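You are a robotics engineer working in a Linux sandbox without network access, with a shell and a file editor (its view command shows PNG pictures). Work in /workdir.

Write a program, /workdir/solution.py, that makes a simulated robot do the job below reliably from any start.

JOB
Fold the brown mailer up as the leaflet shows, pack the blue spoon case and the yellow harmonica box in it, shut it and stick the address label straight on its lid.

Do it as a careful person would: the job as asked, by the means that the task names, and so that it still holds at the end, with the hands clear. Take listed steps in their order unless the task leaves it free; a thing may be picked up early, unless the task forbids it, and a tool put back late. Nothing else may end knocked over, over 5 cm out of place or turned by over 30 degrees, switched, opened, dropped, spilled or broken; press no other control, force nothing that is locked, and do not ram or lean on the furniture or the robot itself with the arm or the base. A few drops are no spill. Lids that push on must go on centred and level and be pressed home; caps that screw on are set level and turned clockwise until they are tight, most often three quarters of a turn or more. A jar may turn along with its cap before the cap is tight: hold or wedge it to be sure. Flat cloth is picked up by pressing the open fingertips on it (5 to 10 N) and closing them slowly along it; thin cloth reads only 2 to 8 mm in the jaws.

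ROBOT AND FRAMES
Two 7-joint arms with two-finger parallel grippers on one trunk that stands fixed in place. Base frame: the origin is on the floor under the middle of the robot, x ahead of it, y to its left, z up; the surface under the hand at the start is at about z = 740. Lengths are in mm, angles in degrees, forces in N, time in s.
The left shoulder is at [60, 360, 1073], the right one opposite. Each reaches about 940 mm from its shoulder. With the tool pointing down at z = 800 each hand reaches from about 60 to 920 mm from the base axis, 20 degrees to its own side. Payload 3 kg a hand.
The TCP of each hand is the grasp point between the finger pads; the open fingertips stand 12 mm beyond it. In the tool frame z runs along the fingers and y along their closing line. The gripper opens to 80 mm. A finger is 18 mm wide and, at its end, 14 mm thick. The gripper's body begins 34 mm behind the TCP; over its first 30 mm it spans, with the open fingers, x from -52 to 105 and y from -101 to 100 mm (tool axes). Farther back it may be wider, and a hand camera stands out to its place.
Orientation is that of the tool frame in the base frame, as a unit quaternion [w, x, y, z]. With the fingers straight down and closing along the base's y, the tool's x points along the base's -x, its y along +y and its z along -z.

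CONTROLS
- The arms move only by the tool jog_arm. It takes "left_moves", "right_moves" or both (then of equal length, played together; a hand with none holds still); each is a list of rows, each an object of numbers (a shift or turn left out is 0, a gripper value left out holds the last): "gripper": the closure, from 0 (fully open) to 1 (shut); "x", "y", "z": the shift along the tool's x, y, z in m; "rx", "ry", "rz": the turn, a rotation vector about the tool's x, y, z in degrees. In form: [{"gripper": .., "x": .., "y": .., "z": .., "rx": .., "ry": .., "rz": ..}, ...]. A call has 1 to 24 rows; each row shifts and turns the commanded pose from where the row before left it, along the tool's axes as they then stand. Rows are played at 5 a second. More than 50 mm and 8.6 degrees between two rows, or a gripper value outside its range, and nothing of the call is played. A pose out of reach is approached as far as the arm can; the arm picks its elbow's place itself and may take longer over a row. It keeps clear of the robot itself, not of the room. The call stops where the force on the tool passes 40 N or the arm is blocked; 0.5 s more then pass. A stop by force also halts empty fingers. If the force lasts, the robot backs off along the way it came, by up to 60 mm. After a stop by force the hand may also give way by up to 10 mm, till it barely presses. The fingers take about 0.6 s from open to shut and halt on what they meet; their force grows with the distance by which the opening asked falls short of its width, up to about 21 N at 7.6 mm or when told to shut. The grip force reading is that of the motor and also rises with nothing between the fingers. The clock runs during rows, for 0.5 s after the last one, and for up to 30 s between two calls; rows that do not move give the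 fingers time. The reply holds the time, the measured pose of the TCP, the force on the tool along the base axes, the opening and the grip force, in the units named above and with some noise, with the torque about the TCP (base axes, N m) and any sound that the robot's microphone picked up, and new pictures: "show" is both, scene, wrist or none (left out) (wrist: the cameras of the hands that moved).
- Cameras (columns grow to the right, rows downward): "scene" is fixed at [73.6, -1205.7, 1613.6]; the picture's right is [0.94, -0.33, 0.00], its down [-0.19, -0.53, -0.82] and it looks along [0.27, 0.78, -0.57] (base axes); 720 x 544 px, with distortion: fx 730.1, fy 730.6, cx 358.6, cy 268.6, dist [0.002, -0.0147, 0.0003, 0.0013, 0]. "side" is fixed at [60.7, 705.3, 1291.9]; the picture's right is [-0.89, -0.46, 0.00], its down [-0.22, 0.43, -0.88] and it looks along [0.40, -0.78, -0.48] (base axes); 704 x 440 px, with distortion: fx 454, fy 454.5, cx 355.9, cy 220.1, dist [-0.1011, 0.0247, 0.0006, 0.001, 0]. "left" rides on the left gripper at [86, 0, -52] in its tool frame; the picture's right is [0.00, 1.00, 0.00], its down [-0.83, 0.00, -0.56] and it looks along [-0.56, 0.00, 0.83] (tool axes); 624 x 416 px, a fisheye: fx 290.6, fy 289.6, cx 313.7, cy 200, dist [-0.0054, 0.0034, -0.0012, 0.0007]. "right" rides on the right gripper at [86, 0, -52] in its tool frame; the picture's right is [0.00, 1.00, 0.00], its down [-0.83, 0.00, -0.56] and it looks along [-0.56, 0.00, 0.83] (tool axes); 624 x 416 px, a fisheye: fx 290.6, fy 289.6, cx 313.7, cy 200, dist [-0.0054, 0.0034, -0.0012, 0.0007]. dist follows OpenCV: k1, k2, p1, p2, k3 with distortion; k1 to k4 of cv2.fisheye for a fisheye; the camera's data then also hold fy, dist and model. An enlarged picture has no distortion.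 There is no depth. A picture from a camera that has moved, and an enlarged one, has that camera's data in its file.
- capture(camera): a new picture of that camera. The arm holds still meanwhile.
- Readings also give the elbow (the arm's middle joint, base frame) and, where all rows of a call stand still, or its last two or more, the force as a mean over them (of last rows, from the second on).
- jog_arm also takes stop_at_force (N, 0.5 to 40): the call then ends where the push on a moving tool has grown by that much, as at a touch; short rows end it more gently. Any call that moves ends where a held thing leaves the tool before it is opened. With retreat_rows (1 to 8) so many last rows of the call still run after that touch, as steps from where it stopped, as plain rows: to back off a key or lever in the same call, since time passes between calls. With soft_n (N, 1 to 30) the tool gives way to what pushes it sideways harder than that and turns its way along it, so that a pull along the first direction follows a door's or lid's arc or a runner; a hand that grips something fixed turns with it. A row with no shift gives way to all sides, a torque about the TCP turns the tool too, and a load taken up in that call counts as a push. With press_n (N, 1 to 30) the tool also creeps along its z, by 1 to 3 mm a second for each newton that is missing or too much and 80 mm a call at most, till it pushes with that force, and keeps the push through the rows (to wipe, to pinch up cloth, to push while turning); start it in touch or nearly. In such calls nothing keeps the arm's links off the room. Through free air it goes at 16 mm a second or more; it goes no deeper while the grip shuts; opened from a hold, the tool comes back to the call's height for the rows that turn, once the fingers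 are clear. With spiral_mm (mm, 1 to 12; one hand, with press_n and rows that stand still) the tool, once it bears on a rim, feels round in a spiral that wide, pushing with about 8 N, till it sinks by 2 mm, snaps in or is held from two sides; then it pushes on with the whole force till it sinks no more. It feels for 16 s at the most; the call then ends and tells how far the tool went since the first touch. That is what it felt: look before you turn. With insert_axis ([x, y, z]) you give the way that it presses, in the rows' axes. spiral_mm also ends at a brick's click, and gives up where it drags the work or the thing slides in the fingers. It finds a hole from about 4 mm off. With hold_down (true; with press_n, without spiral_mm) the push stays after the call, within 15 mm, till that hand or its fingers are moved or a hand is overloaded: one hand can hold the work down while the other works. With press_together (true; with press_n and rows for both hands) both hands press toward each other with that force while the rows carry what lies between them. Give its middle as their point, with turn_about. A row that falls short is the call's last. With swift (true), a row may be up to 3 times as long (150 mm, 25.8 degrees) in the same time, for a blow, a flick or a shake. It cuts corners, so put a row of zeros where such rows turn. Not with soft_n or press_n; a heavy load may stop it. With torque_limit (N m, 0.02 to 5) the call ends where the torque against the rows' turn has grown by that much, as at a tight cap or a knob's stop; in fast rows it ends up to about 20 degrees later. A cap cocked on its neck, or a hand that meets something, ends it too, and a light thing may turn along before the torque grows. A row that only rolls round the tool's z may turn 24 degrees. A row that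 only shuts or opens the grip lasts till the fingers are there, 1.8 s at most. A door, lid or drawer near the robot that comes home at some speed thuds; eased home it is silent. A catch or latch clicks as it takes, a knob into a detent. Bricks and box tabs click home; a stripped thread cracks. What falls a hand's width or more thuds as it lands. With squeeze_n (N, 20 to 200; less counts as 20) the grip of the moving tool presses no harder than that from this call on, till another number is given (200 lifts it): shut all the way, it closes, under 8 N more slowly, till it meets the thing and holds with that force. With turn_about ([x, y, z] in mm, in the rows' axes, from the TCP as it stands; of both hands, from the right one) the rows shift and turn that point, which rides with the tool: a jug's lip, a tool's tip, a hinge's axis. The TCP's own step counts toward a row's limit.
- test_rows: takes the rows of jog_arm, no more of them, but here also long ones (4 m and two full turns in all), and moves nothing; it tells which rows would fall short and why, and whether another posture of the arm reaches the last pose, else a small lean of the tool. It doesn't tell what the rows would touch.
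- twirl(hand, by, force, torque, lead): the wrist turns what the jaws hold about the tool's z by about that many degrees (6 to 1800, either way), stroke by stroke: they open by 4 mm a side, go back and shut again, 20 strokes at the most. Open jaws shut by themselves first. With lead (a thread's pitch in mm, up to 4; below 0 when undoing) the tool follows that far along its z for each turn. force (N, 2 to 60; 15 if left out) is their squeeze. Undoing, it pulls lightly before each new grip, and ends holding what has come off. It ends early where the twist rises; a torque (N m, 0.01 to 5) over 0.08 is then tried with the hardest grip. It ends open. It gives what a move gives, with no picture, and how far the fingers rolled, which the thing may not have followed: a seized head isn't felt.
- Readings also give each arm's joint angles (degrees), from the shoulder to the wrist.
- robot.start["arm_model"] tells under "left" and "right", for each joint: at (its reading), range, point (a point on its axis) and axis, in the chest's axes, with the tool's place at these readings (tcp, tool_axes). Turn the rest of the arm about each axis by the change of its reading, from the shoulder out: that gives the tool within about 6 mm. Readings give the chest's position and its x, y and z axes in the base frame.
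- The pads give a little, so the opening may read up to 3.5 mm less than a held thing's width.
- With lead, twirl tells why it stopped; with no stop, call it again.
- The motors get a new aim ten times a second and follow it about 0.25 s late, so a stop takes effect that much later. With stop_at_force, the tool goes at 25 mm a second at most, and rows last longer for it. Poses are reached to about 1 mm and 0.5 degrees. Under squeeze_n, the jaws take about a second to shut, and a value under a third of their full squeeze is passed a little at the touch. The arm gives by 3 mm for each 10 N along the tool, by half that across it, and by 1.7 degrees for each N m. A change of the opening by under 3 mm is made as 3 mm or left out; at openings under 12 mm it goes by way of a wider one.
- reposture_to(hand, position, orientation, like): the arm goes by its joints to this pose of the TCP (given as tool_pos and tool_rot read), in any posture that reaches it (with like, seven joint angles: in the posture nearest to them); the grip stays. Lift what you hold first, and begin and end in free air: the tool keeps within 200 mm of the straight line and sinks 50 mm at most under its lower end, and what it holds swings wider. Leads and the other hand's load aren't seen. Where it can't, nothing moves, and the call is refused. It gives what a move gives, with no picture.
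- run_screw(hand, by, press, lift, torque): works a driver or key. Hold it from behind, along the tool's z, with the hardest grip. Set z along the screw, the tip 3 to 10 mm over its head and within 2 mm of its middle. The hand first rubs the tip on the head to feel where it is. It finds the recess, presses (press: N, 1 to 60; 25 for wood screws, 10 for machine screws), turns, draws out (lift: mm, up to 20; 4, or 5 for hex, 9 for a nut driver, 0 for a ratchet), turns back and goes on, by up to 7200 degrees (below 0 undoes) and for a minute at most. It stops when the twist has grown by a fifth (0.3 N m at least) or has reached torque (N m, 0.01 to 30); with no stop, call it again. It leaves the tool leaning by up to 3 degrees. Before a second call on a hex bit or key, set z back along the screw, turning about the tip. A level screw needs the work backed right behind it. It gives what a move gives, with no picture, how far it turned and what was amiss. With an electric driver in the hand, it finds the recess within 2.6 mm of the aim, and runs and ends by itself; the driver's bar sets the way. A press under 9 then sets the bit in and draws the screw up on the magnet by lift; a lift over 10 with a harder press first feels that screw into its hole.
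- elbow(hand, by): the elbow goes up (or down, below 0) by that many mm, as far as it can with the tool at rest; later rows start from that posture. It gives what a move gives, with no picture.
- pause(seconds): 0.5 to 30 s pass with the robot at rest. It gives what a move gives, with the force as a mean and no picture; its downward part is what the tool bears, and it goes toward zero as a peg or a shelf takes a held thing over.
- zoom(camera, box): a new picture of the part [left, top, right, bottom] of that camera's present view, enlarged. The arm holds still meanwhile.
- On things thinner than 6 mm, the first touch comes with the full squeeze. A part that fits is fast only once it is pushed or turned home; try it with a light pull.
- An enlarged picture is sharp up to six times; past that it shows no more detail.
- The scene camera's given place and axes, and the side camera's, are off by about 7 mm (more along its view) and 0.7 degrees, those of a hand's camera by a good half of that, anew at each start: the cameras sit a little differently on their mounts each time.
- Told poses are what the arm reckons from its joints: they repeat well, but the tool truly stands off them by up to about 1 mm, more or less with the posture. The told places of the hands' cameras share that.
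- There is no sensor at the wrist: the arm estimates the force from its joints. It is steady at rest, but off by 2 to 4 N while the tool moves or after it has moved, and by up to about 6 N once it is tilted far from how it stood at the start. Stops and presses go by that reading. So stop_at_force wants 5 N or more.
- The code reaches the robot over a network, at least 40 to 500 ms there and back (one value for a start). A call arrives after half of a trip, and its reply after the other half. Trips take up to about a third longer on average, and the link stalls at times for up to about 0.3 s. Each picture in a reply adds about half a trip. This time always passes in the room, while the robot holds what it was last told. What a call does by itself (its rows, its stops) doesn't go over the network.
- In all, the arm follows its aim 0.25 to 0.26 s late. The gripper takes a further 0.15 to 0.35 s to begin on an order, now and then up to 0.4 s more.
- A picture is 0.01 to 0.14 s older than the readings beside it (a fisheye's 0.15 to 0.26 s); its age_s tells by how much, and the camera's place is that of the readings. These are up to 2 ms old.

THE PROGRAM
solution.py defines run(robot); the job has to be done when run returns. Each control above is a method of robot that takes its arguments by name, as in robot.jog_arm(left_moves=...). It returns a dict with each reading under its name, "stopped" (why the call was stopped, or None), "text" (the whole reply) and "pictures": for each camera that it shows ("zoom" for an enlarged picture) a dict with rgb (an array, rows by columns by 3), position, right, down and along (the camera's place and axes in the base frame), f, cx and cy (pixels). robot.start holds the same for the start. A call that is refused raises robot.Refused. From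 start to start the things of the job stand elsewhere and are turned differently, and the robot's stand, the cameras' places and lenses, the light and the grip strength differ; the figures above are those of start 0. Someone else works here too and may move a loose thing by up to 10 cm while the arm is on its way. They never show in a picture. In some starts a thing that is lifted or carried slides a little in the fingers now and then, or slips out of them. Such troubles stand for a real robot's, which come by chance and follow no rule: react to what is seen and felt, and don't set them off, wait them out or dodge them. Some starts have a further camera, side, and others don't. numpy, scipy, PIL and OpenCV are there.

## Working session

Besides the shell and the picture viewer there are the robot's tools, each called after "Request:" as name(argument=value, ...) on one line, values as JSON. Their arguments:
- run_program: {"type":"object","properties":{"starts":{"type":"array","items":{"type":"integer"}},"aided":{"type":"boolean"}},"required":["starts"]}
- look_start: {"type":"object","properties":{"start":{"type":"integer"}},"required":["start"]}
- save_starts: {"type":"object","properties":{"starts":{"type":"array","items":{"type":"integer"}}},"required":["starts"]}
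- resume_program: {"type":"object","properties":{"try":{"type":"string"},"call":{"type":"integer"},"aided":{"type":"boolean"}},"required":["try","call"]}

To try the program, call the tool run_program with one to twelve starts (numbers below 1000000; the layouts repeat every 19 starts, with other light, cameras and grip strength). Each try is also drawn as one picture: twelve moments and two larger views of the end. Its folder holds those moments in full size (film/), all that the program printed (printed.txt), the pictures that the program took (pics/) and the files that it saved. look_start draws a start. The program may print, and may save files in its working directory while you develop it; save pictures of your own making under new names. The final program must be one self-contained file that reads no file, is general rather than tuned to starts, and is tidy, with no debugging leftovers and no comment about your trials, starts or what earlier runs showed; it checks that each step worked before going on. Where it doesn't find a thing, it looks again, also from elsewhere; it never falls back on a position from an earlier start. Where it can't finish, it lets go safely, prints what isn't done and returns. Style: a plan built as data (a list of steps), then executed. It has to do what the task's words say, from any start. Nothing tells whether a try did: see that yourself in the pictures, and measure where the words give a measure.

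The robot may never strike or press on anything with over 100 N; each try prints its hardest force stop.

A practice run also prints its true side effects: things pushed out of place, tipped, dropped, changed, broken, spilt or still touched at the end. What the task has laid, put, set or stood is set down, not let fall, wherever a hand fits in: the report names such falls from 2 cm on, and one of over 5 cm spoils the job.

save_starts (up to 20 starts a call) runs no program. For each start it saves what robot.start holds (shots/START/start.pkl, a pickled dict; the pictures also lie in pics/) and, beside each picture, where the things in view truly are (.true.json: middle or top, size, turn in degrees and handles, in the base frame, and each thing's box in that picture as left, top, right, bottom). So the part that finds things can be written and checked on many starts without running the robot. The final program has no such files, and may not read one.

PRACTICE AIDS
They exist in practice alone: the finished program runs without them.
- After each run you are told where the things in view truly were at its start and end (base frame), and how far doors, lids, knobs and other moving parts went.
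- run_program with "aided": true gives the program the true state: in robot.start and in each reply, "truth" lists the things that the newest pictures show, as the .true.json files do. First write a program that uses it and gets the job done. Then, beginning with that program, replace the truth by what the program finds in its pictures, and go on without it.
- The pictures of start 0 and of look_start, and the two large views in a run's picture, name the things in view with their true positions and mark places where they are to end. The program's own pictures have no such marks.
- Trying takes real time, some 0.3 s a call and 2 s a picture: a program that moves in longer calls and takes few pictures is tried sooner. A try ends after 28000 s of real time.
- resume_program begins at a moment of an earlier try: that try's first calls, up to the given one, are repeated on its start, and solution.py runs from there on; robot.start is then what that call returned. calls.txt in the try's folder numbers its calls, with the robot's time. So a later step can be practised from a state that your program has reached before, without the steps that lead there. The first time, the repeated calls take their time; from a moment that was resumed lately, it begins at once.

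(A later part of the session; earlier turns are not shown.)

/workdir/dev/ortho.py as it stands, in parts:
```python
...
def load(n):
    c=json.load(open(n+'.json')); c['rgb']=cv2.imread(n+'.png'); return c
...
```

```bash
cd /workdir; cat src/s1.py src/s2.py src/s3.py
```

```text
def arc(hinge, radius, angle, sign):
    return hinge[0] + sign * radius * cos(angle), hinge[1] + radius * sin(angle)
def span(a, b, step):
    return np.linspace(a, b, max(1, math.ceil(abs(b - a) / step)) + 1)
ramp = np.interp

def front_wall(g, F):
    hold = lambda dz: F.tool((0, 30, BOARD + dz), -90, (0, 42), 60, (-9, 0, TIP))
    push = lambda v, z, t=0: F.tool((0, v, z), -90, (0, -t), 0, (-9, 0, TIP))
    g.travel({'right': hold(20), 'left': push(-131, 20)}, 860)
    g.move({'right': [hold(4)], 'left': [push(-131, 4)]}, step=10)
    g.move({'right': [hold(-4.5)], 'left': [push(-131, -3)]}, step=.7); g.log('down', F, 0)
    z0 = F.local(g.pose('left').p)[2] - TIP; z = z0
    g.move({'left': [push(-131, z)]}, step=.7)
    while F.local(g.pose('left').p)[2] - TIP < z0 + .25:
        z += .3; g.move({'left': [push(-131, z)]})
    v = -131
    while (F.R.T @ g.force('left'))[1] > -9 and v < -105:
        v += 2.5; g.move({'left': [push(v, z)]}, step=.8)
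    hv = F.local(g.pose('left').p)[1] + 9 + 59; r = hv - v
    A = lambda a: push(*arc((hv, z), r, a, -1))
    g.move({'left': [A(a) for a in (1.5, 3, 6, 10, 15, 20, 25, 30, 35, 40, 44)]}); g.log('lift', F, 'scene')
    g.move({'left': [A(a) for a in (38, 32, 26)] + [push(*arc((hv, z), 62, 20, -1)), push(hv-68, 18)]})
    Q = lambda a: push(*arc((hv - 5, BOARD), ramp(a, [0, 40, 70], [50, 50, 44]), a, -1), ramp(a,[70,130],[20,30]))
    g.move({'left': [push(hv-68, 10, 20), push(hv-56, 9, 20)] + [Q(a) for a in span(12, 164, 6)]})
    g.call('pause', seconds=3); g.log('over', F, 'scene')
    g.move({'left': [Q(a) for a in span(156, 70, 8)]})
    g.move({'right': [hold(8)]}, step=3); g.log('front', F, 'scene')

def drag(g, F, G):
    dz = {h: 3 for h in HANDS}
    at = lambda H, d=0: {h: [H.tool((128, 0, BOARD + dz[h] + d), -45, (9, -9), 0, (9, 0, TIP), SIDE[h])] for h in HANDS}
    g.travel({h: p[0] for h, p in at(F, 15).items()}, 860); g.move(at(F), step=6)
    f0 = {h: g.force(h)[2] for h in HANDS}
    dz = {h: -1 for h in HANDS}; g.move(at(F), step=.8)
    for k in range(2):
        for h in HANDS: dz[h] += (g.force(h)[2] - f0[h] - 5) / 3.3
        g.move(at(F), step=.8)
    way = [Frame(*(F.origin + (G.origin - F.origin) * f)[:2], F.yaw + (G.yaw - F.yaw) * f) for f in np.linspace(0, 1.1, 7)[1:]]
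    g.move({h: [at(H)[h][0] for H in way] for h in HANDS}, step=8); g.move(at(way[-1], 5), step=1.5); g.move(at(way[-1], 100)); g.log('dragged', G, 'scene')

LEAN = [0]
def grip(F, s, width=0, wall=90, dz=0):
    return F.tipped((0, -64, 1.4), u=90 - wall).tool((76, -64, 47 + dz), 0, (LEAN[0], 0), width, (0, 0, 0), s)

def pinch(g, F, s, other):
    h = HAND[s]
    g.travel({h: grip(F, s, 40, 90, 40), HAND[-s]: other}, 880)
    g.move({h: [grip(F, s, 40, 90)]}, step=15); g.move({h: [grip(F, s, 0, 90)]}); g.call('pause', seconds=.5); g.log('pinch', F, 'scene', q=True)

def back_wall(g, F, s):
    h, o = HAND[s], HAND[-s]
    P = lambda u, v, z, lean, cam=0: F.tool((u, v, z), cam, (lean * cos(cam), lean * sin(cam)), 0, side=s)
    G = lambda a: F.tipped((-s * 160, 0, 0), v=-s * a)
    g.move({h: [P(115, 270, 60, 25), P(112, 270, 14, 25)], o: [grip(G(7), -s), grip(G(15), -s)]}, step=15); g.log('roll', F, q=True)
    g.move({h: [P(84, 270, 16, 28), P(79, 270, 30, 38)]}, step=6)
    def A(e):
        v, z = arc((64, 1.4), 203, e, 1)
        return P(79, v + 18 * sin(e), z - 27, 38)
    g.move({h: [A(e) for e in span(16.5, 21, 1)], o: [grip(G(a), -s, 0, 112 - 1.5 * a) for a in (12.5, 10, 7.5, 5, 2.5, 0)]}); g.log('under', F)
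    g.move({h: [A(e) for e in span(21, 45, 1.5)]}); g.log('45', F)
    g.move({h: [A(e) for e in span(45, 68, 1.5)]}); g.log('68', F, q=True)
    v, z = arc((64, 1.4), 203, 68, 1)
    W = lambda a: F.tool((-30, *arc((65, 1.4), 53, a, 1)), 90, (0, ramp(a, [90, 140], [45, 28])), 0, (-9, 0, TIP), s)
    g.move({h: [P(79 - 20 * f, v + 17 - 16 * f, z - 27 - 20 * f, 38 + 7 * f, 90 * f) for f in span(0, 1, .1)]}); g.log('yawed', F, q=True)
    g.move({h: [P(-10, 108, 70, 45, 90), W(62)]}, step=12); g.log('wedge', F, q=True)
    g.move({h: [W(a) for a in span(62, 112, 5)], o: [grip(F, -s, 0, a) for a in np.linspace(112, 80, 11)]}); g.log('112', F)
    g.move({h: [W(a) for a in span(112, 144, 4)]}); g.call('pause', seconds=3); g.log('148', F, q=True)
    g.move({h: [W(a) for a in span(140, 68, 8)], o: [grip(F, -s, 0, a) for a in np.linspace(80, 89, 10)]}); g.log('back', F)
    g.move({h: [P(-10, 130, 35, 45, 90), P(190, 130, 45, 45, 90)]}); g.log('out', F)

def carry(g, F, G, s):
    h = HAND[s]
    way = [Frame(*(F.origin + (G.origin - F.origin) * f)[:2], F.yaw + (G.yaw - F.yaw) * f) for f in np.linspace(0, 1, 5)]
    g.move({h: [grip(H, s, 0, 89, 1.5) for H in way] + [grip(G, s, 0, 89)]}, step=15); g.log('carried', G, q=True)

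BACK_EAR = [(190, 108, 70, -10, 25, 8), (190, 108, 22, -10, 25, 8), (148, 108, 22, -10, 25, 8), (149, 83, 26, -10, 25, 8), (147, 66, 31, -20, 22, 5),
            (139, 52, 35, -30, 18, 3), (126, 41, 37, -40, 15, 0), (110, 35, 37, -48, 12, 0), (94, 35, 37, -58, 8, 0),
            (79, 41, 36, -70, 5, 0), (68, 54, 34, -80, 5, 0), (68, 58, 33, -80, 5, 0)]
FRONT_EAR = [(u, v, z, 0, 10, 0) for u, v, z in [(137, -116, 80), (137, -116, 35), (148, -76, 35), (146, -53, 35), (136, -37, 35), (120, -26, 35),
            (106, -22, 35), (96, -20, 35), (84, -21, 35), (71, -27, 35), (68, -31, 35)]]

def ears(g, F, s):
    h = HAND[s]
    for name, way, off in (('back', BACK_EAR, 6), ('front', FRONT_EAR, 5)):
        P = [F.tool((u, v, z), cam, lean, 0, side=s) for u, v, z, cam, *lean in way]
        g.travel({h: P[0]}, 850); g.call('elbow', hand=h, by=200)
        g.move({h: P[1:off + 2]}, step=12); g.log('90', F, q=True)
        g.move({h: P[off + 2:]}, step=8); g.call('pause', seconds=3); g.log(name, F, q=True)
        g.move({h: P[:off - 1:-1] + [P[off]._replace(p=P[off].p + F.R @ (s * 20, 0, 60))]}); g.log('free', F)

def ear_grip(F, s, width=0, wall=95, dz=0):
    return F.tipped((0, 64, 1.4), u=wall - 90).tool((100, 28, 43 + dz), -90, (0, -8), width, (0, 0, 0), s)

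def take_ear(g, F, s):
    h = HAND[s]
    g.travel({h: ear_grip(F, s, 36, 59, 40)._replace(p=F.world((s * 100, 30, 110)))}, 850)
    g.move({h: [ear_grip(F, s, 36, 59, 25), ear_grip(F, s, 36, 59)]}, step=12); g.log('at ear', F, q=True)
    g.move({h: [ear_grip(F, s, 0, 59)]})
    g.move({h: [ear_grip(F, s, 0, a) for a in span(59, 97, 4)]}); g.log('righted', F, q=True)

def free_ear(g, F, s):
    h = HAND[s]
    g.move({h: [ear_grip(F, s, 30, 97)]}); g.move({h: [ear_grip(F, s, 30, 97, 40), F.tool((170, -10, 130), -60, (15, -10), 0, side=s)]}); g.log('freed', F)

def let_go(g, F, s):
    h = HAND[s]
    g.move({h: [grip(F, s, 0, 92)]}); g.move({h: [grip(F, s, 36, 90)]}); g.move({h: [grip(F, s, 36, 90, 36), F.tool((200, -40, 90), 0, (20, 0), 36, side=s)]})

V = -24
def side_up(g, F, s, hold):
    h, o = HAND[s], HAND[-s]
    G = lambda a: hold(F.tipped((-s * 103, 0, 0), v=-s * a), -s)
    P = lambda u, z, cam, lean, w=0: F.tool((u, V, z), cam, (lean, 0), w, (0, w / 2, TIP), s)
    g.travel({h: P(255, 110, 0, 25)}, 860); g.call('elbow', hand=h, by=200)
    g.move({h: [P(255, 100, 0, 25), P(250, 90, 0, 25)], o: [G(12), G(24)]}, step=12); g.log('rolled', F, q=True)
    g.move({h: [P(212, 90, 0, 25), P(205, 108, 0, 25)]}, step=8)
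    g.move({h: [P(197, 115, 0, 25), P(186, 111, 0, 25), P(177, 96, 0, 25), P(162, 86, 0, 25)], o: [G(18), G(12), G(6), G(0)]}, step=4); g.log('scooped', F)
    g.move({h: [P(147, 98, -30, 25), P(120, 108, -60, 30), P(87, 104, -90, 35)]}, step=5)
    g.move({h: [P(83, 100, -90, 36, 25), P(80, 96, -90, 36, 60)]}, step=5); g.log('open', F)
    g.move({h: [P(73, 85, -90, 35, 60), P(62, 65, -90, 32, 58)]}, step=4); g.log('180', F)
    g.move({h: [P(63, 54, -90, 26, 54), P(66, 43, -90, 22, 48)]}, step=3); g.log('210', F)

def side_down(g, F, s):
    h = HAND[s]
    P = lambda u, z, lean, w=0: F.tool((u, V, z), -90, (lean, 0), w, (0, w / 2, TIP), s)
    g.move({h: [P(66, 30, 14, 44), P(73, 22, 5, 35)]}, step=3); g.log('240', F)
    g.move({h: [P(84, 18, 0, 23), P(90, 17.5, 0, 16)]}, step=2); g.log('260', F)
    g.move({h: [P(97.5, 17, 0, 4)]}); g.log('shut', F)
    g.move({h: [P(97.5, 11, 0, 4)]}, step=1); g.log('11', F)
    seat(g, F, s)

def seat(g, F, s):
    h = HAND[s]
    P = lambda z, w: F.tool((100, V, z), -90, (0, 0), w, side=s)
    g.move({h: [P(17, 16)]}); g.move({h: [P(10, 16)]}, step=1.5); g.log('seated', F)
    g.move({h: [P(20, 26)]}); g.move({h: [P(90, 26)]}); g.log('done', F)

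def take_front(g, F, s):
    h = HAND[s]
    g.travel({h: grip(F, s, 36, 89, 40)}, 850)
    g.move({h: [grip(F, s, 36, 89)]}, step=15); g.move({h: [grip(F, s, 0, 89)]}); g.log('pinch', F, q=True)

def swap(g, F, s):
    """hand s takes the front wall over"""
    h, o = HAND[s], HAND[-s]
    g.move({o: [grip(F, -s, 40, 90)]}); g.move({o: [grip(F, -s, 40, 90, 50), F.tool((190, -30, 120), 0, (10, 0), 0, side=-s)]})
    LEAN[0] = 10
    g.travel({h: grip(F, s, 40, 90, 40)}, 860)
    g.move({h: [grip(F, s, 40, 90)]}, step=15); g.move({h: [grip(F, s, 0, 90)]}); g.move({h: [grip(F, s, 0, 90)]}); g.log('pinch', F, 'scene', q=True)
```

```bash
cd /workdir; cat src/s4.py src/s5.py src/s6.py src/s7.py
```

```text
TOP = 60.4
def lid(F, e):
    return F.tipped((0, 64, TOP), u=e)

def tuck_grip(F, s, e, up, width=0, dz=0):
    return lid(F, e).tipped((0, 188.7, TOP), u=up - e - 90).tool((52, 188.7, TOP + 36 + dz), 0, (8, 0), width, (0, 0, 0), s)

def lid_back(g, F, s):
    h = HAND[s]
    g.travel({h: tuck_grip(F, s, 76, 78, 70, 42)}, 1020); g.call('elbow', hand=h, by=200)
    g.move({h: [tuck_grip(F, s, 76, 78, 70)]}, step=15); g.move({h: [tuck_grip(F, s, 76, 78)]}); g.log('tuck', F, q=True)
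    way = lambda a, b: [tuck_grip(F, s, e, ramp(e, [0, 76], [92, 78])) for e in span(a, b, 6)]
    g.move({h: way(76, 20)}); g.log('20', F)
    g.move({h: way(20, -22)}); g.call('pause', seconds=2); g.log('-22', F, q=True)
    g.move({h: way(-22, 5)}); g.log('5', F)

def wing(g, F, s):
    h = HAND[s]; L = lid(F, 5)
    P = lambda u, n, lean: L.tool((u, 64 + 78, TOP + n), 0, (lean, 0), 0, (-9, 0, TIP), s)
    g.travel({h: P(160, 30, 35)}, 870); g.call('elbow', hand=h, by=200)
    g.move({h: [P(155, -22, 35), P(128, -22, 35)]}, step=12); g.log('below', F, q=True)
    g.move({h: [P(127, 0, 35), P(122, 26, 35)]}, step=6); g.log('45', F)
    A = lambda a: P(*arc((92, 0), 39, a, 1), ramp(a, [45, 110, 160], [35, 25, 5]))
    g.move({h: [A(a) for a in span(45, 120, 10)]}); g.log('120', F)
    g.move({h: [A(a) for a in span(120, 160, 8)]}); g.call('pause', seconds=3); g.log('160', F, q=True)
    g.view(f'w{s}', F.world((s * 60, 140, 80)), 180)
    g.move({h: [A(a) for a in span(150, 70, 10)] + [P(160, 80, 25)]}); g.log('free', F)

def tuck_swap(g, F, s):
    h, o = HAND[s], HAND[-s]
    g.move({o: [tuck_grip(F, -s, e, 92) for e in span(5, 25, 5)]})
    g.move({o: [tuck_grip(F, -s, 25, 92, 50)]}); g.move({o: [tuck_grip(F, -s, 25, 92, 50, 50), F.tool((200, 140, 170), 0, (20, 0), 0, side=-s)]}); g.log('loose', F)
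    g.travel({h: tuck_grip(F, s, 25, 92, 60, 50)}, 950)
    g.move({h: [tuck_grip(F, s, 25, 92, 60)]}, step=15); g.move({h: [tuck_grip(F, s, 25, 92)]})
    g.move({h: [tuck_grip(F, s, e, 90) for e in span(25, 5, 5)]}); g.log('tuck', F, q=True)
def side_hold(F, s, dz=0):
    return F.tool((104.7, -10, 61.8 + dz), 0, (35, 0), 60, (-3, 0, TIP), s)

def hold_side(g, F, s, n=9):
    h = HAND[s]
    g.travel({h: side_hold(F, s, 30)}, 860); g.call('elbow', hand=h, by=200)
    g.move({h: [side_hold(F, s, 5)]}, step=8); f0 = g.force(h)[2]; dz = -2
    g.move({h: [side_hold(F, s, dz)]}, step=1.5); g.log('touch', F, 0)
    dz += (g.force(h)[2] - f0 - n) / 3.3
    g.move({h: [side_hold(F, s, dz)]}, step=1); g.log('held', F, q=True)

def drop_tuck(g, F, s, e0=5):
    h = HAND[s]
    g.move({h: [tuck_grip(F, s, e, 92) for e in span(e0, 25, 5)]})
    g.move({h: [tuck_grip(F, s, 25, 92, 50)]}); g.move({h: [tuck_grip(F, s, 25, 92, 50, 50), F.tool((200, 140, 170), 0, (20, 0), 0, side=s)]}); g.log('loose', F)

def take_tuck(g, F, s):
    h = HAND[s]
    g.travel({h: tuck_grip(F, s, 25, 92, 60, 50)}, 950)
    g.move({h: [tuck_grip(F, s, 25, 92, 60)]}, step=15); g.move({h: [tuck_grip(F, s, 25, 92)]})
    g.move({h: [tuck_grip(F, s, e, 90) for e in span(25, 5, 5)]}); g.log('tuck', F, q=True)

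def show(g, F, name):
    t = g.truth[name]; print('   ', name, F.local(np.array(t['centre'], float)), round(wrap(t['yaw'] - F.yaw, 180)), t['tilt'])

def pack(g, F, name, v):
    t = g.truth[name]; L, W, H = t['size']; h = 'left'
    T = Frame(*t['centre'][:2], 120 + wrap(t['yaw'] - 120, 180)); top = 5 + H
    P = lambda z, w: T.tool((0, 0, z), 0, (0, 0), w)
    g.travel({h: P(top + 20, W + 22)}, 900); g.move({h: [P(top - 12, W + 22)]}, step=12); g.move({h: [P(top - 12, 0)]}); g.log('got', F, 0, q=True)
    Q = lambda z, w, v=v: F.tool((0, v, z), 180, (0, 0), w)
    g.move({h: [P(top + 10, 0)]}, step=10); g.travel({h: Q(85, 0)}, 850); g.log('over', F, q=True)
    g.move({h: [Q(40, 0)]}, step=10); g.move({h: [Q(17.5, 0)]}, step=5); g.log('down', F); g.view(name[:4], F.world((0, 30, 50)), 200)
    g.move({h: [Q(17.5, W + 5)]}); g.move({h: [Q(34, W + 5)]}, step=8); g.move({h: [Q(100, W + 5)]}, step=15); g.log('put', F); show(g, F, name)

def shove(g, F, a, b):
    h = 'left'; Q = lambda v, z: F.tool((0, v - 14, z), 180, (0, 0), 0)
    g.move({h: [Q(a - 4, 90), Q(a - 4, 70)]}); g.move({h: [Q(a - 4, 19)]}, step=10); g.move({h: [Q(b, 19)]}, step=4); g.log('shoved', F, q=True)
    g.move({h: [Q(b - 6, 19), Q(b - 6, 100)]}, step=15); g.log('up', F)
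def top_hold(F, s, dz=0):
    return F.tool((101, -44, 61.8 + dz), 0, (38, 0), 0, (9, 0, TIP), s)

def hold_top(g, F, s, n=9):
    h = HAND[s]
    g.travel({h: top_hold(F, s, 30)}, 830)
    g.move({h: [top_hold(F, s, 5)]}, step=8); f0 = g.force(h)[2]; dz = -2
    g.move({h: [top_hold(F, s, dz)]}, step=1.5); g.log('touch', F, 0)
    dz += (g.force(h)[2] - f0 - n) / 3.3
    g.move({h: [top_hold(F, s, dz)]}, step=1); g.log('held', F, q=True)

def lid_up(g, F, s):
    h = HAND[s]
    way = lambda a, b: [tuck_grip(F, s, e, ramp(e, [25, 100], [92, 150])) for e in span(a, b, 5)]
    g.move({h: way(25, 70)}); g.log('70', F, q=True)
    g.move({h: way(70, 100)}); g.call('pause', seconds=2); g.log('100', F, q=True)
    g.move({h: way(100, 70)}); g.log('70', F)
    g.move({h: [tuck_grip(F, s, 70, 127, 60)]}); g.move({h: [tuck_grip(F, s, 70, 127, 60, 50)]}); g.log('free', F)

def straddle(F, s, v, z, w=80, lean=0):
    return F.tool((10, v, z), 0, (5, lean), w, (0, -w / 2, TIP), s)

def on_lid(lam, r):
    return 64 - r * sin(lam) + 1.4 * cos(lam), TOP + r * cos(lam) + 1.4 * sin(lam)



def shut(g, F, s):
    h, o = HAND[s], HAND[-s]
    S = lambda lam, a, phi, w: straddle(F, s, *on_lid(lam, 124.7 - a), w, 90 - lam - phi)
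    B = lambda v, z, u=10: F.tool((u, v, z), 90, (0, 38), 60, (-9, 0, TIP), -s)
    if not RESUME:
        g.travel({h: straddle(F, s, 160, 205, 80, 40)}, 975)
        g.move({h: [straddle(F, s, 135, 165, 80, 40)]}, step=12); g.log('behind', F, q=True)
        g.move({h: [S(-20, 15, 70, 80), S(0, 15, 50, 80)]}, step=6); g.log('0', F, 'scene')
        g.move({h: [S(15, 22, 38, 80), S(30, 30, 25, 80), S(44, 47, 14, 80)]}, step=6); g.log('44', F, 'scene')
        g.move({h: [S(44, 47, 14 + 22 * f, 80 - 34 * f) for f in span(0, 1, .1)]}); g.log('folded', F, 'scene')
    g.move({o: [top_hold(F, -s, 6), F.tool((160, -44, 90), 0, (38, 0), 0, side=-s)]}, step=10); g.log('alone', F)
    g.move({o: [F.tool((170, 130, 90), 0, (30, 0), 0, side=-s)], h: [S(54, 47, 36, 46)]})
    g.move({o: g.swing(o, B(130, 60, 60)) + [B(110, 45)]}); g.move({o: [B(66, 42)]}, step=5); g.log('stop', F, q=True)
    g.move({h: [S(a, 47, 36, 43) for a in span(54, 64, 2)]}); g.log('64', F, q=True)
    g.move({h: [S(a, 47, 36, 43) for a in span(64, 75, 2)]}); g.log('75', F); g.view('l70', F.world((0, -20, 80)), 160)
    g.move({h: [S(75 + 5 * f, 47, 36 - 30 * f, 46 + 14 * f) for f in span(0, 1, .1)]}); g.log('80', F)
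    g.move({h: [straddle(F, s, -10, 80, 40), straddle(F, s, -36, 82, 0)]}, step=10); g.log('sprung', F)
    g.move({h: [straddle(F, s, -36, 59.5, 0)]}, step=1.5); g.log('pressed', F); g.call('pause', seconds=3)
    g.move({h: [straddle(F, s, -36, 130, 0)], o: [B(110, 80)]}, step=10); g.log('free', F); g.call('pause', seconds=10); g.log('later', F)
    g.view('shut', F.world((0, -20, 60)), 160)
LID = 61.0
def snap(g, A, name, P=(0, -10, 75), hand=None):
    g.look(); g.view(name, A.world(P), 110)
    if hand: save(g.call('capture', camera=hand)['pictures'][hand], name + '_h')
    t = g.truth['address label']; print('   label', A.local(np.array(t['centre'])), {k: v for k, v in t.items() if k not in ('name', 'centre', 'box', 'size')})
def label_grip(A, s, u, z, w, lean=48):
    return A.tool((u, -37, z), -90, (lean, 0), w, (0, w / 2, TIP), s)
def take_label(g, A, s):
    h = HAND[s]; P = lambda *a: label_grip(A, s, *a)
    g.travel({h: P(60, 120, 30)}, 930); g.log('near', A, 0, q=True)
    g.move({h: [P(45, 84, 30), P(17, 78, 30)]}, step=8); g.log('at', A, 0, q=True)
    g.move({h: [P(17, 78 + (30 - w) * .2, w) for w in (24, 18, 12, 6, 0)]}); g.log('pinch', A, 0)
    g.move({h: [P(10, 110, 0), P(5, 135, 0)]}, step=3); g.move({h: [P(5, 170, 0)]}); g.log('up', A, 0); snap(g, A, 'up', (0, 0, 140))

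def stick(g, A, s):
    h, o = HAND[s], HAND[-s]; P = lambda u, z: label_grip(A, s, u, LID + z, 0, 32)
    Q = lambda v, z: A.tool((6, v, LID + z), 90, (0, 35), 16, (9, 0, TIP), -s)
    g.move({o: [A.tool((-140, 60, LID + 80), 0, (20, 0), 40, side=s)._replace(p=g.aim[o].p + A.R @ (-s * 50, 60, 20), R=g.aim[o].R)]})
    g.move({h: [P(-7, 58)]}); g.move({o: g.swing(o, Q(120, 70))}); g.log('over', A, 0, q=True); snap(g, A, 'a', hand=o)
    g.move({h: [P(-7, 44), P(3, 36), P(9, 24)]}, step=2); g.log('laid', A, 0); snap(g, A, 'b', hand=o)
    g.move({o: [Q(38, 35)]}, step=15); g.move({o: [Q(38, 4)]}, step=5); g.move({o: [Q(38, -2.5)]}, step=1.5); g.log('pressed', A, 0, q=True); snap(g, A, 'c', hand=o)
    g.move({h: [P(9, 24)._replace(width=8)]}); g.log('open', A, 0); snap(g, A, 'd', hand=o)
    g.move({h: [P(45, 24)._replace(width=8)]}, step=2); g.log('away', A, 0); snap(g, A, 'e', hand=o)
    g.move({h: [P(140, 80)._replace(width=8)], o: [Q(38, 8), Q(70, 60)]}, step=15); g.log('clear', A, 0); snap(g, A, 'f', hand=o)

def stick2(g, A, s):
    h, o = HAND[s], HAND[-s]; P = lambda u, z, dv=0, w=0: label_grip(Frame(*A.world((0, dv, 0))[:2], A.yaw), s, u, LID + z, 0, 32)._replace(width=w)
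    Q = lambda v, z: A.tool((4, v, LID + z), 90, (0, 35), 26, (9, 0, TIP), -s)
    g.move({o: [Q(36, 35)]}, step=15); g.move({o: [Q(36, 4)]}, step=5); g.move({o: [Q(36, -4)]}, step=1.5); g.log('pressed', A, 0); snap(g, A, 'c')
    g.move({h: [P(9, 24, 0, 8)]}); g.log('open', A, 0); snap(g, A, 'd')
    g.move({h: [P(16, 22, -28, 8)]}, step=2); g.log('away', A, 0); snap(g, A, 'e')
    g.move({h: [P(30, 40, -35, 8), P(160, 90, -35, 8)], o: [Q(36, 8), Q(36, 40)]}, step=15); g.log('clear', A, 0); snap(g, A, 'f')
    T = lambda u, v, z: A.tool((u, v, LID + z - 1.5 + v * .026), 0, (0, 0), 0, side=-s)
    g.travel({o: T(0, 0, 10)}, 850); g.move({o: [T(0, 0, -3)]}, step=1.5); g.log('mid', A, 0)
    for v in (33, 0, -33):
        way = []
        for u in (-24, -8, 8, 24): way += [T(u, v, 4), T(u, v, 4), T(u, v, 0), T(u, v, -3), T(u, v, -3), T(u, v, -3), T(u, v, 4), T(u, v, 4)]
        g.move({o: [T(*A.local(g.aim[o].p)[:2] * (-s, 1), 4)] + way[:-2]}); g.log('row', A, 0)
    g.move({o: [T(24, -33, 10), T(60, 0, 100)]}); snap(g, A, 'g', hand=o)
```

```bash
cd /workdir; for f in t1 t2 t3 t4 t5 t6 t7 t8; do echo "## $f"; cat src/$f.py; done; ls shots shots/0 shots/0/* | head -60; cat dev/ortho.py dev/mont.py dev/tops.py
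```

```text
## t1
def arc(hinge, radius, angle, sign):
    return hinge[0] + sign * radius * cos(angle), hinge[1] + radius * sin(angle)

def press(g, hand, pose_at, depth=6.0):
    g.move({hand: [pose_at(4)]}, step=15); g.move({hand: [pose_at(-depth)]}, step=.7)

def front_wall(g, F):
    hold = lambda dz: F.tool((0, 14, BOARD + dz), -90, (0, 38), 60, (-9, 0, TIP))
    push = lambda v, z, t=0: F.tool((0, v, z), -90, (0, -t), 0, (-9, 0, TIP))
    g.travel({'right': hold(20), 'left': push(-131, 20)}, 860)
    g.move({'right': [hold(4)], 'left': [push(-131, 4)]}, step=10)
    g.move({'right': [hold(-4.5)], 'left': [push(-131, -3)]}, step=.7); g.log('down', F, 0, q=True)
    z0 = F.local(g.pose('left').p)[2] - TIP; z = z0
    g.move({'left': [push(-131, z)]}, step=.7)
    while F.local(g.pose('left').p)[2] - TIP < z0 + .25:
        z += .3; g.move({'left': [push(-131, z)]})
    v = -131
    while (F.R.T @ g.force('left'))[1] > -9 and v < -105:
        v += 2.5; g.move({'left': [push(v, z)]}, step=.8)
    g.log('load', F, 0)
    hv = F.local(g.pose('left').p)[1] + 9 + 59; r = hv - v
    A = lambda a: push(*arc((hv, z), r, a, -1))
    g.move({'left': [A(a) for a in (1.5, 3, 6, 10, 15, 20, 25, 30, 35, 40, 44)]}); g.log('lift', F, 'scene')
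    g.move({'left': [A(a) for a in (38, 32, 26)] + [push(*arc((hv, z), 62, 20, -1)), push(hv-68, 18)]}); g.log('rel', F, 'scene')
    Q = lambda a: push(*arc((hv, BOARD), np.interp(a, [0, 40, 70], [53, 53, 44]), a, -1), 20)
    g.move({'left': [push(hv-66, 10, 20), push(hv-56, 9, 20)]})
    g.move({'left': [Q(a) for a in np.arange(12, 91, 6)]}); g.log('90', F, 'scene')
    g.move({'left': [Q(a) for a in np.arange(96, 121, 6)] + [Q(120)]}); g.log('120', F, 'scene')
    g.move({'left': [Q(a) for a in np.arange(114, 70, -8)]}); g.log('back', F, 'scene', q=True)
    g.move({'right': [hold(10)]}, step=3)

def drag(g, F, G):
    at = lambda H, dz: {h: [H.tool((150, 0, BOARD + dz), -60, width=0, side=SIDE[h])] for h in HANDS}
    g.travel({h: p[0] for h, p in at(F, 20).items()}, 860); g.move(at(F, 4), step=15); g.move(at(F, -3), step=.7); g.log('press', F, 0)
    way = [Frame(*(F.origin + (G.origin - F.origin) * f)[:2], F.yaw + (G.yaw - F.yaw) * f) for f in np.linspace(0, 1, 7)[1:]]
    g.move({h: [at(H, -3)[h][0] for H in way] for h in HANDS}, step=8); g.log('moved', G, 0); g.move(at(G, 3), step=1.5); g.move(at(G, 100)); g.log('dragged', G, 'scene')

def run(robot):
    g = Lab(robot); F = g.true_box()
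    drag(g, F, Frame(385, -60, -90)); F = g.true_box()
    front_wall(g, F)
    g.call('pause', seconds=15); g.log('wait', F)
    g.view('a', F.world((0, -40, 30)))
## t2
def arc(hinge, radius, angle, sign):
    return hinge[0] + sign * radius * cos(angle), hinge[1] + radius * sin(angle)
def run(robot):
    g = Lab(robot); g.look(); F = g.true_box(); g.log('start',F,0)
    push = lambda v, z, t=0, u=0, c=-9: F.tool((u, v, z), -90, (0, -t), 0, (c, 0, TIP))
    hold = lambda dz: F.tool((0, 42, BOARD + dz), -90, (0, 42), 60, (-9, 0, TIP))
    hv=-64
    g.move({'right': [g.shifted('right',[2,0,8])]},step=3); g.move({'right':[hold(4)]},step=10); g.move({'right':[hold(-2.5)]},step=.7)
    Q = lambda a: push(*arc((hv, np.interp(a,[120,170],[2.8,5])), np.interp(a,[40,70],[53,44]), a, -1), np.interp(a,[70,120],[20,28]))
    g.move({'left': [push(hv-68, 10, 20), push(hv-54, 9, 20)]})
    g.move({'left': [Q(a) for a in np.arange(12, 121, 6)]}); g.log('120', F, 'scene')
    for top in (150,):
        g.move({'left': [Q(a) for a in np.r_[np.arange(122, top, 4),top]]}); g.call('pause',seconds=2); g.log(f'to{top}', F, 'scene')
    g.move({'left': [Q(a) for a in np.arange(150,70,-8)]}); g.log('  free', F, 'scene')
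    B = lambda a: push(*arc((hv, 2.8), 48, a, -1), np.interp(a,[60,108],[15,32]), 0, 9)
    for low in (60,35,15):
        g.move({'left': [push(-85,80,20),push(-50,72,32,0,9),B(108)]+[B(a) for a in np.r_[np.arange(100,low,-8),low]]}); g.call('pause',seconds=3); g.log(f'back{low}', F, 'scene')
        g.move({'left': [B(a) for a in np.arange(low,109,8)]+[push(-50,72,32,0,9)]}); g.log('  free', F, 'scene')
    E = lambda a: F.tool((-100-45*cos(a),-66-45*sin(a)+10,30),-90,(0,0),0)
    g.move({'left': [push(-45,90,0,-150),push(-45,30,0,-150)]})
    for a in (20,45,70):
        g.move({'left': [E(b) for b in np.linspace(0,a,6)]}); g.call('pause',seconds=2); g.log(f'ear{a}', F, 'side')
    g.move({'left': [E(b) for b in np.linspace(a,-10,8)]}); g.log('  free', F, 'side')
## t3
def arc(hinge, radius, angle, sign):
    return hinge[0] + sign * radius * cos(angle), hinge[1] + radius * sin(angle)
def run(robot):
    g = Lab(robot); g.look(); F = g.true_box(); g.log('start',F,0)
    push = lambda v, z, t=0, u=0, c=-9: F.tool((u, v, z), -90, (0, -t), 0, (c, 0, TIP))
    hold = lambda dz: F.tool((0, 42, BOARD + dz), -90, (0, 42), 60, (-9, 0, TIP))
    hv=-64
    g.move({'right': [g.shifted('right',[2,0,8])]},step=3); g.move({'right':[hold(4)]},step=10); g.move({'right':[hold(-2.5)]},step=.7)
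    Q = lambda a: push(*arc((hv, np.interp(a,[120,170],[2.8,5])), np.interp(a,[40,70],[53,44]), a, -1), np.interp(a,[70,120],[20,28]))
    g.move({'left': [push(hv-68, 10, 20), push(hv-54, 9, 20)]}); g.log('pre',F,0)
    for k in range(14):
        try:
            g.move({'left': [Q(a) for a in np.arange(12, 121, 6)]}); g.log('120', F, 0)
            g.move({'left': [Q(a) for a in np.arange(120, 11, -6)]})
        except Trouble as e:
            print(g.state['text']); break
## t4
def arc(hinge, radius, angle, sign):
    return hinge[0] + sign * radius * cos(angle), hinge[1] + radius * sin(angle)
def span(a, b, step):
    return np.linspace(a, b, max(1, math.ceil(abs(b - a) / step)) + 1)
ramp = np.interp

def front_wall(g, F):
    hold = lambda dz: F.tool((0, 30, BOARD + dz), -90, (0, 42), 60, (-9, 0, TIP))
    push = lambda v, z, t=0: F.tool((0, v, z), -90, (0, -t), 0, (-9, 0, TIP))
    g.travel({'right': hold(20), 'left': push(-131, 20)}, 860)
    g.move({'right': [hold(4)], 'left': [push(-131, 4)]}, step=10)
    g.move({'right': [hold(-4.5)], 'left': [push(-131, -3)]}, step=.7); g.log('down', F, 0)
    z0 = F.local(g.pose('left').p)[2] - TIP; z = z0
    g.move({'left': [push(-131, z)]}, step=.7)
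    while F.local(g.pose('left').p)[2] - TIP < z0 + .25:
        z += .3; g.move({'left': [push(-131, z)]})
    v = -131
    while (F.R.T @ g.force('left'))[1] > -9 and v < -105:
        v += 2.5; g.move({'left': [push(v, z)]}, step=.8)
    hv = F.local(g.pose('left').p)[1] + 9 + 59; r = hv - v
    A = lambda a: push(*arc((hv, z), r, a, -1))
    g.move({'left': [A(a) for a in (1.5, 3, 6, 10, 15, 20, 25, 30, 35, 40, 44)]}); g.log('lift', F, 'scene')
    g.move({'left': [A(a) for a in (38, 32, 26)] + [push(*arc((hv, z), 62, 20, -1)), push(hv-68, 18)]})
    Q = lambda a: push(*arc((hv - 5, BOARD), ramp(a, [0, 40, 70], [50, 50, 44]), a, -1), ramp(a,[70,130],[20,30]))
    g.move({'left': [push(hv-68, 10, 20), push(hv-56, 9, 20)] + [Q(a) for a in span(12, 150, 6)]})
    g.call('pause', seconds=3); g.log('over', F, 'scene')
    g.move({'left': [Q(a) for a in span(144, 64, 8)]})
    g.move({'right': [hold(8)]}, step=3); g.log('front', F, 'scene')

def drag(g, F, G):
    at = lambda H, dz: {h: [H.tool((150, 0, BOARD + dz), -60, width=0, side=SIDE[h])] for h in HANDS}
    g.travel({h: p[0] for h, p in at(F, 20).items()}, 860); g.move(at(F, 4), step=15); g.move(at(F, -3), step=.7)
    way = [Frame(*(F.origin + (G.origin - F.origin) * f)[:2], F.yaw + (G.yaw - F.yaw) * f) for f in np.linspace(0, 1, 7)[1:]]
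    g.move({h: [at(H, -3)[h][0] for H in way] for h in HANDS}, step=8); g.move(at(G, 3), step=1.5); g.move(at(G, 100)); g.log('dragged', G, 'scene')

def grip(F, s, width=0, wall=90, dz=0):
    return F.tipped((0, -64, 1.4), u=90 - wall).tool((76, -64, 47 + dz), 0, (15, 0), width, (0, 0, 0), s)

def pinch(g, F, s):
    h = HAND[s]
    g.travel({h: grip(F, s, 40, 86, 40), HAND[-s]: F.tool((170, -80, 130), 0, width=70, side=-s)}, 880)
    g.move({h: [grip(F, s, 40, 86)]}, step=15); g.move({h: [grip(F, s, 0, 86)]}); g.call('pause', seconds=.5); g.log('pinch', F, 'scene', q=True)

def front_ear(g, F, s):
    h = HAND[s]
    E = lambda a, z=30: F.tool((100 + 44 * cos(a) + 12 * sin(a), -66 + 44 * sin(a) - 12 * cos(a) - 42, z), 0, width=70, side=s)
    g.move({h: [E(-32, 90), E(-32)]}, step=25)
    g.move({h: [E(a) for a in span(-32, 156, 10)]}); g.call('pause', seconds=3); g.log('ear', F)
    g.move({h: [E(a) for a in span(150, 70, 10)] + [E(70, 90)]}); g.log('free', F)

def back_wall(g, F, s):
    h, o = HAND[s], HAND[-s]
    P = lambda u, v, z, lean, cam=0: F.tool((u, v, z), cam, (lean * cos(cam), lean * sin(cam)), 0, side=s)
    G = lambda a: F.tipped((-s * 103, 0, 0), v=-s * a)
    g.travel({h: P(115, 270, 60, 25)}, 900)
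    g.move({h: [P(112, 270, 14, 25)], o: [grip(G(15), -s)]}, step=10); g.log('roll', F, q=True)
    g.move({h: [P(84, 270, 16, 28), P(79, 270, 30, 38)]}, step=6)
    def A(e):
        v, z = arc((64, 1.4), 203, e, 1)
        return P(79, v + 18 * sin(e), z - 27, 38)
    g.move({h: [A(e) for e in span(16.5, 21, 1)], o: [grip(G(a), -s) for a in (12.5, 10, 7.5, 5, 2.5, 0)]}); g.log('under', F)
    g.move({h: [A(e) for e in span(21, 45, 1.5)]}); g.log('45', F)
    g.move({h: [A(e) for e in span(45, 68, 1.5)]}); g.log('68', F, q=True)
    v, z = arc((64, 1.4), 203, 68, 1)
    W = lambda a, lean=45: F.tool((-55, *arc((65, 1.4), 53, a, 1)), 90, (0, lean), 0, (-9, 0, TIP), s)
    g.move({h: [P(79 - 20 * f, v + 17 - 16 * f, z - 27 - 20 * f, 38 + 7 * f, 90 * f) for f in span(0, 1, .1)]}); g.log('yawed', F, q=True)
    g.move({h: [P(-30, 108, 70, 45, 90), W(62)]}, step=12); g.log('wedge', F, q=True)
    g.move({h: [W(a) for a in span(62, 100, 5)]}); g.log('100', F)
    g.move({h: [W(a) for a in span(100, 125, 4)]}); g.call('pause', seconds=3); g.log('125', F, q=True)
    g.view('b', F.world((0, 40, 110)), 240)
    g.move({h: [W(a) for a in span(120, 60, 8)] + [P(-55, 190, 60, 45, 90)]}); g.log('back', F)

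def run(robot):
    g = Lab(robot); F = g.true_box()
    drag(g, F, Frame(385, -60, -90)); F = g.true_box()
    front_wall(g, F); F = g.true_box()
    pinch(g, F, -1); front_ear(g, F, 1); back_wall(g, F, 1)
## t5
def run(robot):
    g = Lab(robot); F = Frame(520, 0, -90); LEAN[0] = 10; s = -1; h = 'left'
    P = lambda u, v, z: F.tool((u, v, z), 0, (38, 0), 0, side=s)
    def A(wall, lid):
        v, z = arc(arc((64, 1.4), 59, wall, 1), 144, wall + lid, 1); e = wall + lid
        return P(79, v + 18 * sin(e), z - 27 * (1 - .7 * sin(e) ** 2))
    g.travel({h: P(200, 260, 130)}, 960)
    g.move({h: [P(200, 260, 100), P(79, 250, 110)]}); g.log('under', F, 'scene')
    for wall, lid in ((80, -5), (90, 10), (92, 22)):
        g.move({h: [A(w, l) for w, l in zip(np.linspace(62, wall, 6), np.linspace(-19, lid, 6))]}, step=8); g.call('pause', seconds=4); g.log('push', F)
        g.move({h: [A(w, l) for w, l in zip(np.linspace(wall, 58, 6), np.linspace(lid, -22, 6))]}, step=12); g.call('pause', seconds=2); g.log('free', F)
        g.call('pause', seconds=15); g.log('later', F)
    g.move({h: [P(220, 240, 130)]})
    side(g, F, -1)
## t6
def run(robot):
    g = Lab(robot); F = Frame(518, 2, -90); LEAN[0] = 10
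    G = Frame(470, 0, -90); g.move({'left': [F.tool((190, -24, 130), -60, (10, 0), 0, side=-1)]}); carry(g, F, G, 1)
    lid_back(g, G, -1); let_go(g, G, 1); g.log('let go', G); wing(g, G, 1); tuck_swap(g, G, 1); wing(g, G, -1)
## t7
def run(robot):
    g = Lab(robot); F = Frame(468, -8, -90.5); LEAN[0] = 10
    shut(g, F, 1)
## t8
def run(robot):
    g = Lab(robot); F = Frame(467, -4, -90)
    stick2(g, Frame(*F.world((20, 1, 0))[:2], -90), -1)
shots/0/start.pkl

shots:
0
1
10
11
12
13
14
15
16
17
18
2
3
4
5
6
7
8
9

shots/0:
pics
start.pkl

shots/0/pics:
000_left.json
000_left.png
000_left.true.json
000_right.json
000_right.png
000_right.true.json
000_scene.json
000_scene.png
000_scene.true.json
000_side.json
000_side.png
000_side.true.json
import sys; sys.path.insert(0,'/workdir/dev')
from base import *
def load(n):
    c=json.load(open(n+'.json')); c['rgb']=cv2.imread(n+'.png'); return c
def ortho(c,ctr,yaw,z,u0,u1,v0,v1,s):
    U,V=np.meshgrid(np.arange(u0,u1,1/s),np.arange(v1,v0,-1/s))
    P=np.stack([U,V,0*U],-1)@rot([0,0,1],yaw).T+[ctr[0],ctr[1],z]
    q=project(c,P).astype(np.float32)
    return cv2.remap(c['rgb'],q[...,0],q[...,1],cv2.INTER_CUBIC)
def grid(im,u0,u1,v0,v1,s,st=20):
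    for u in range(int(math.ceil(u0/st))*st,u1,st):
        x=int((u-u0)*s); cv2.line(im,(x,0),(x,12),(0,255,255)); cv2.putText(im,str(u),(x-12,26),0,.4,(0,255,255))
        for v in range(int(math.ceil(v0/st))*st,v1,st): cv2.circle(im,(x,int((v1-v)*s)),1,(255,0,0),-1)
    for v in range(int(math.ceil(v0/st))*st,v1,st):
        y=int((v1-v)*s); cv2.line(im,(0,y),(12,y),(0,255,255)); cv2.putText(im,str(v),(14,y+4),0,.4,(0,255,255))
    return im
if __name__=='__main__':
    R='runs/003_start0/'
    a=(-20,240,-140,320,3)
    ims=[grid(ortho(load(R+n),[456,-198],-41,742.8,*a),*a) for n in ('top1','top3')]
    cv2.imwrite('/tmp/v.png',np.hstack(ims))
import sys,cv2,numpy as np
def mont(files,out,cols=2,w=700,label=True):
    ims=[]
    for f in files:
        im=cv2.imread(f)
        if im is None: continue
        h=int(im.shape[0]*w/im.shape[1]); im=cv2.resize(im,(w,h),interpolation=cv2.INTER_AREA if w<im.shape[1] else cv2.INTER_CUBIC)
        if label:
            t=f.split('/')[-1][:-4]; cv2.putText(im,t,(4,16),0,.55,(0,0,0),3); cv2.putText(im,t,(4,16),0,.55,(0,255,255),1)
        ims.append(im)
    rows=[]
    for i in range(0,len(ims),cols):
        r=ims[i:i+cols]; H=max(x.shape[0] for x in r); row=np.zeros((H,w*cols,3),np.uint8)
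        for j,x in enumerate(r): row[:x.shape[0],j*w:(j+1)*w]=x
        rows.append(row)
    cv2.imwrite(out,np.vstack(rows))
if __name__=='__main__':
    mont(sys.argv[3:],'/tmp/v.png',int(sys.argv[1]),int(sys.argv[2]))
import sys; sys.path.insert(0,'/workdir/dev')
from ortho import *
import pickle
ims=[]
for s in [int(a) for a in sys.argv[1:]]:
    st=pickle.load(open(f'shots/{s}/start.pkl','rb'))
    c=dict(st['pictures']['scene']); c['rgb']=c['rgb'][...,::-1].copy()
    a=(-750,650,100,1000,.4)
    im=ortho(c,[0,0],-90,740,*a)
    for x in range(200,1000,100):
        y=int((1000-x)*.4); cv2.line(im,(0,y),(560,y),(0,255,255),1) if x in(200,300) else None; cv2.putText(im,str(x),(0,y),0,.35,(0,255,255))
    cv2.putText(im,str(s),(260,20),0,.7,(0,0,255),2)
    ims.append(im)
while len(ims)%3: ims.append(ims[0]*0)
cv2.imwrite('/tmp/v.png',np.vstack([np.hstack(ims[i:i+3]) for i in range(0,len(ims),3)]))
```

View /workdir/start0/pics/000_scene.png

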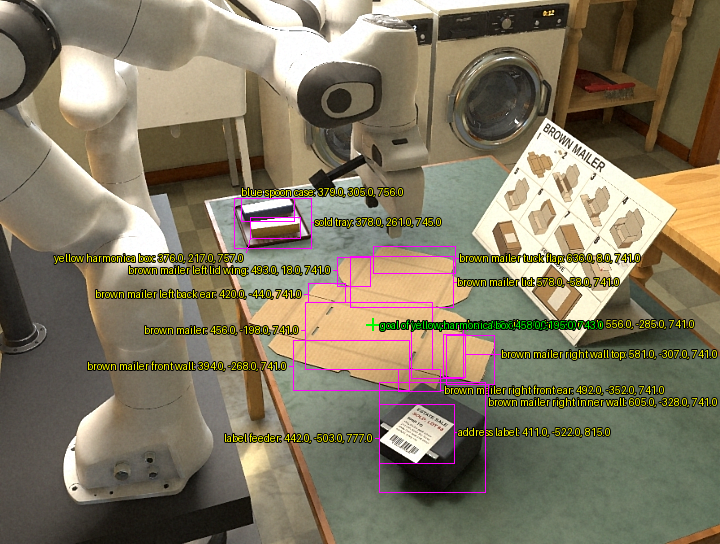

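```bash
cd /workdir; python3 dev/mont.py 4 480 $(for i in 1 2 3 4 5 6 7 8 9 10 11 12; do echo shots/$i/pics/000_scene.png; done); cat dev/base.py | head -40; python3 -c "
import json
for x in json.load(open('shots/3/pics/000_scene.true.json')): print(x)
" | cut -c1-330
```

```text
import numpy as np, json, cv2, math
from PIL import Image
from scipy.spatial.transform import Rotation as Rot
np.set_printoptions(precision=1, suppress=True, linewidth=160)
HANDS=('left','right')
def unit(v):
    v=np.asarray(v,float); return v/np.linalg.norm(v)
def rot(axis,deg): return Rot.from_rotvec(unit(axis)*math.radians(deg)).as_matrix()
def frame(z,y):
    z=unit(z); y=np.asarray(y,float); y=unit(y-z*(y@z)); return np.column_stack([np.cross(y,z),y,z])
def quat(q): return Rot.from_quat([q[1],q[2],q[3],q[0]]).as_matrix()
DOWN=frame([0,0,-1],[0,1,0])
class Halt(Exception): pass
class Rig:
    def __init__(s,robot):
        s.robot=robot; s.last=robot.start; s.n=0; s.truth={}
        s.cmd={h:s.pose(h) for h in HANDS}
        s.note(robot.start)
    def note(s,r):
        s.last=r
        t=r.get('truth')
        if t:
            if isinstance(t,dict): t=t.get('things',t)
            for x in t: s.truth[x['name']]=x
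        return r
    def pose(s,h): return np.array(s.last[h+'_tool_pos'],float),quat(s.last[h+'_tool_rot'])
    def force(s,h): return np.array(s.last[h+'_contact_force'],float)
    def go(s,step=45.,turn=8.,**kw):
        """paths: left=[(p,R,grip)], right=[...]"""
        paths={h:kw.pop(h) for h in HANDS if kw.get(h) is not None}
        for h in HANDS: kw.pop(h,None)
        n=max(len(p) for p in paths.values())
        cur={h:s.cmd[h] for h in paths}; poses={h:[] for h in paths}
        for i in range(n):
            tg={}; k=1
            for h,p in paths.items():
                w=p[min(i,len(p)-1)]
                P=cur[h][0] if w[0] is None else np.asarray(w[0],float); R=cur[h][1] if w[1] is None else w[1]
                g=w[2] if len(w)>2 else None
                rv=Rot.from_matrix(cur[h][1].T@R).as_rotvec()
time_s
things
```

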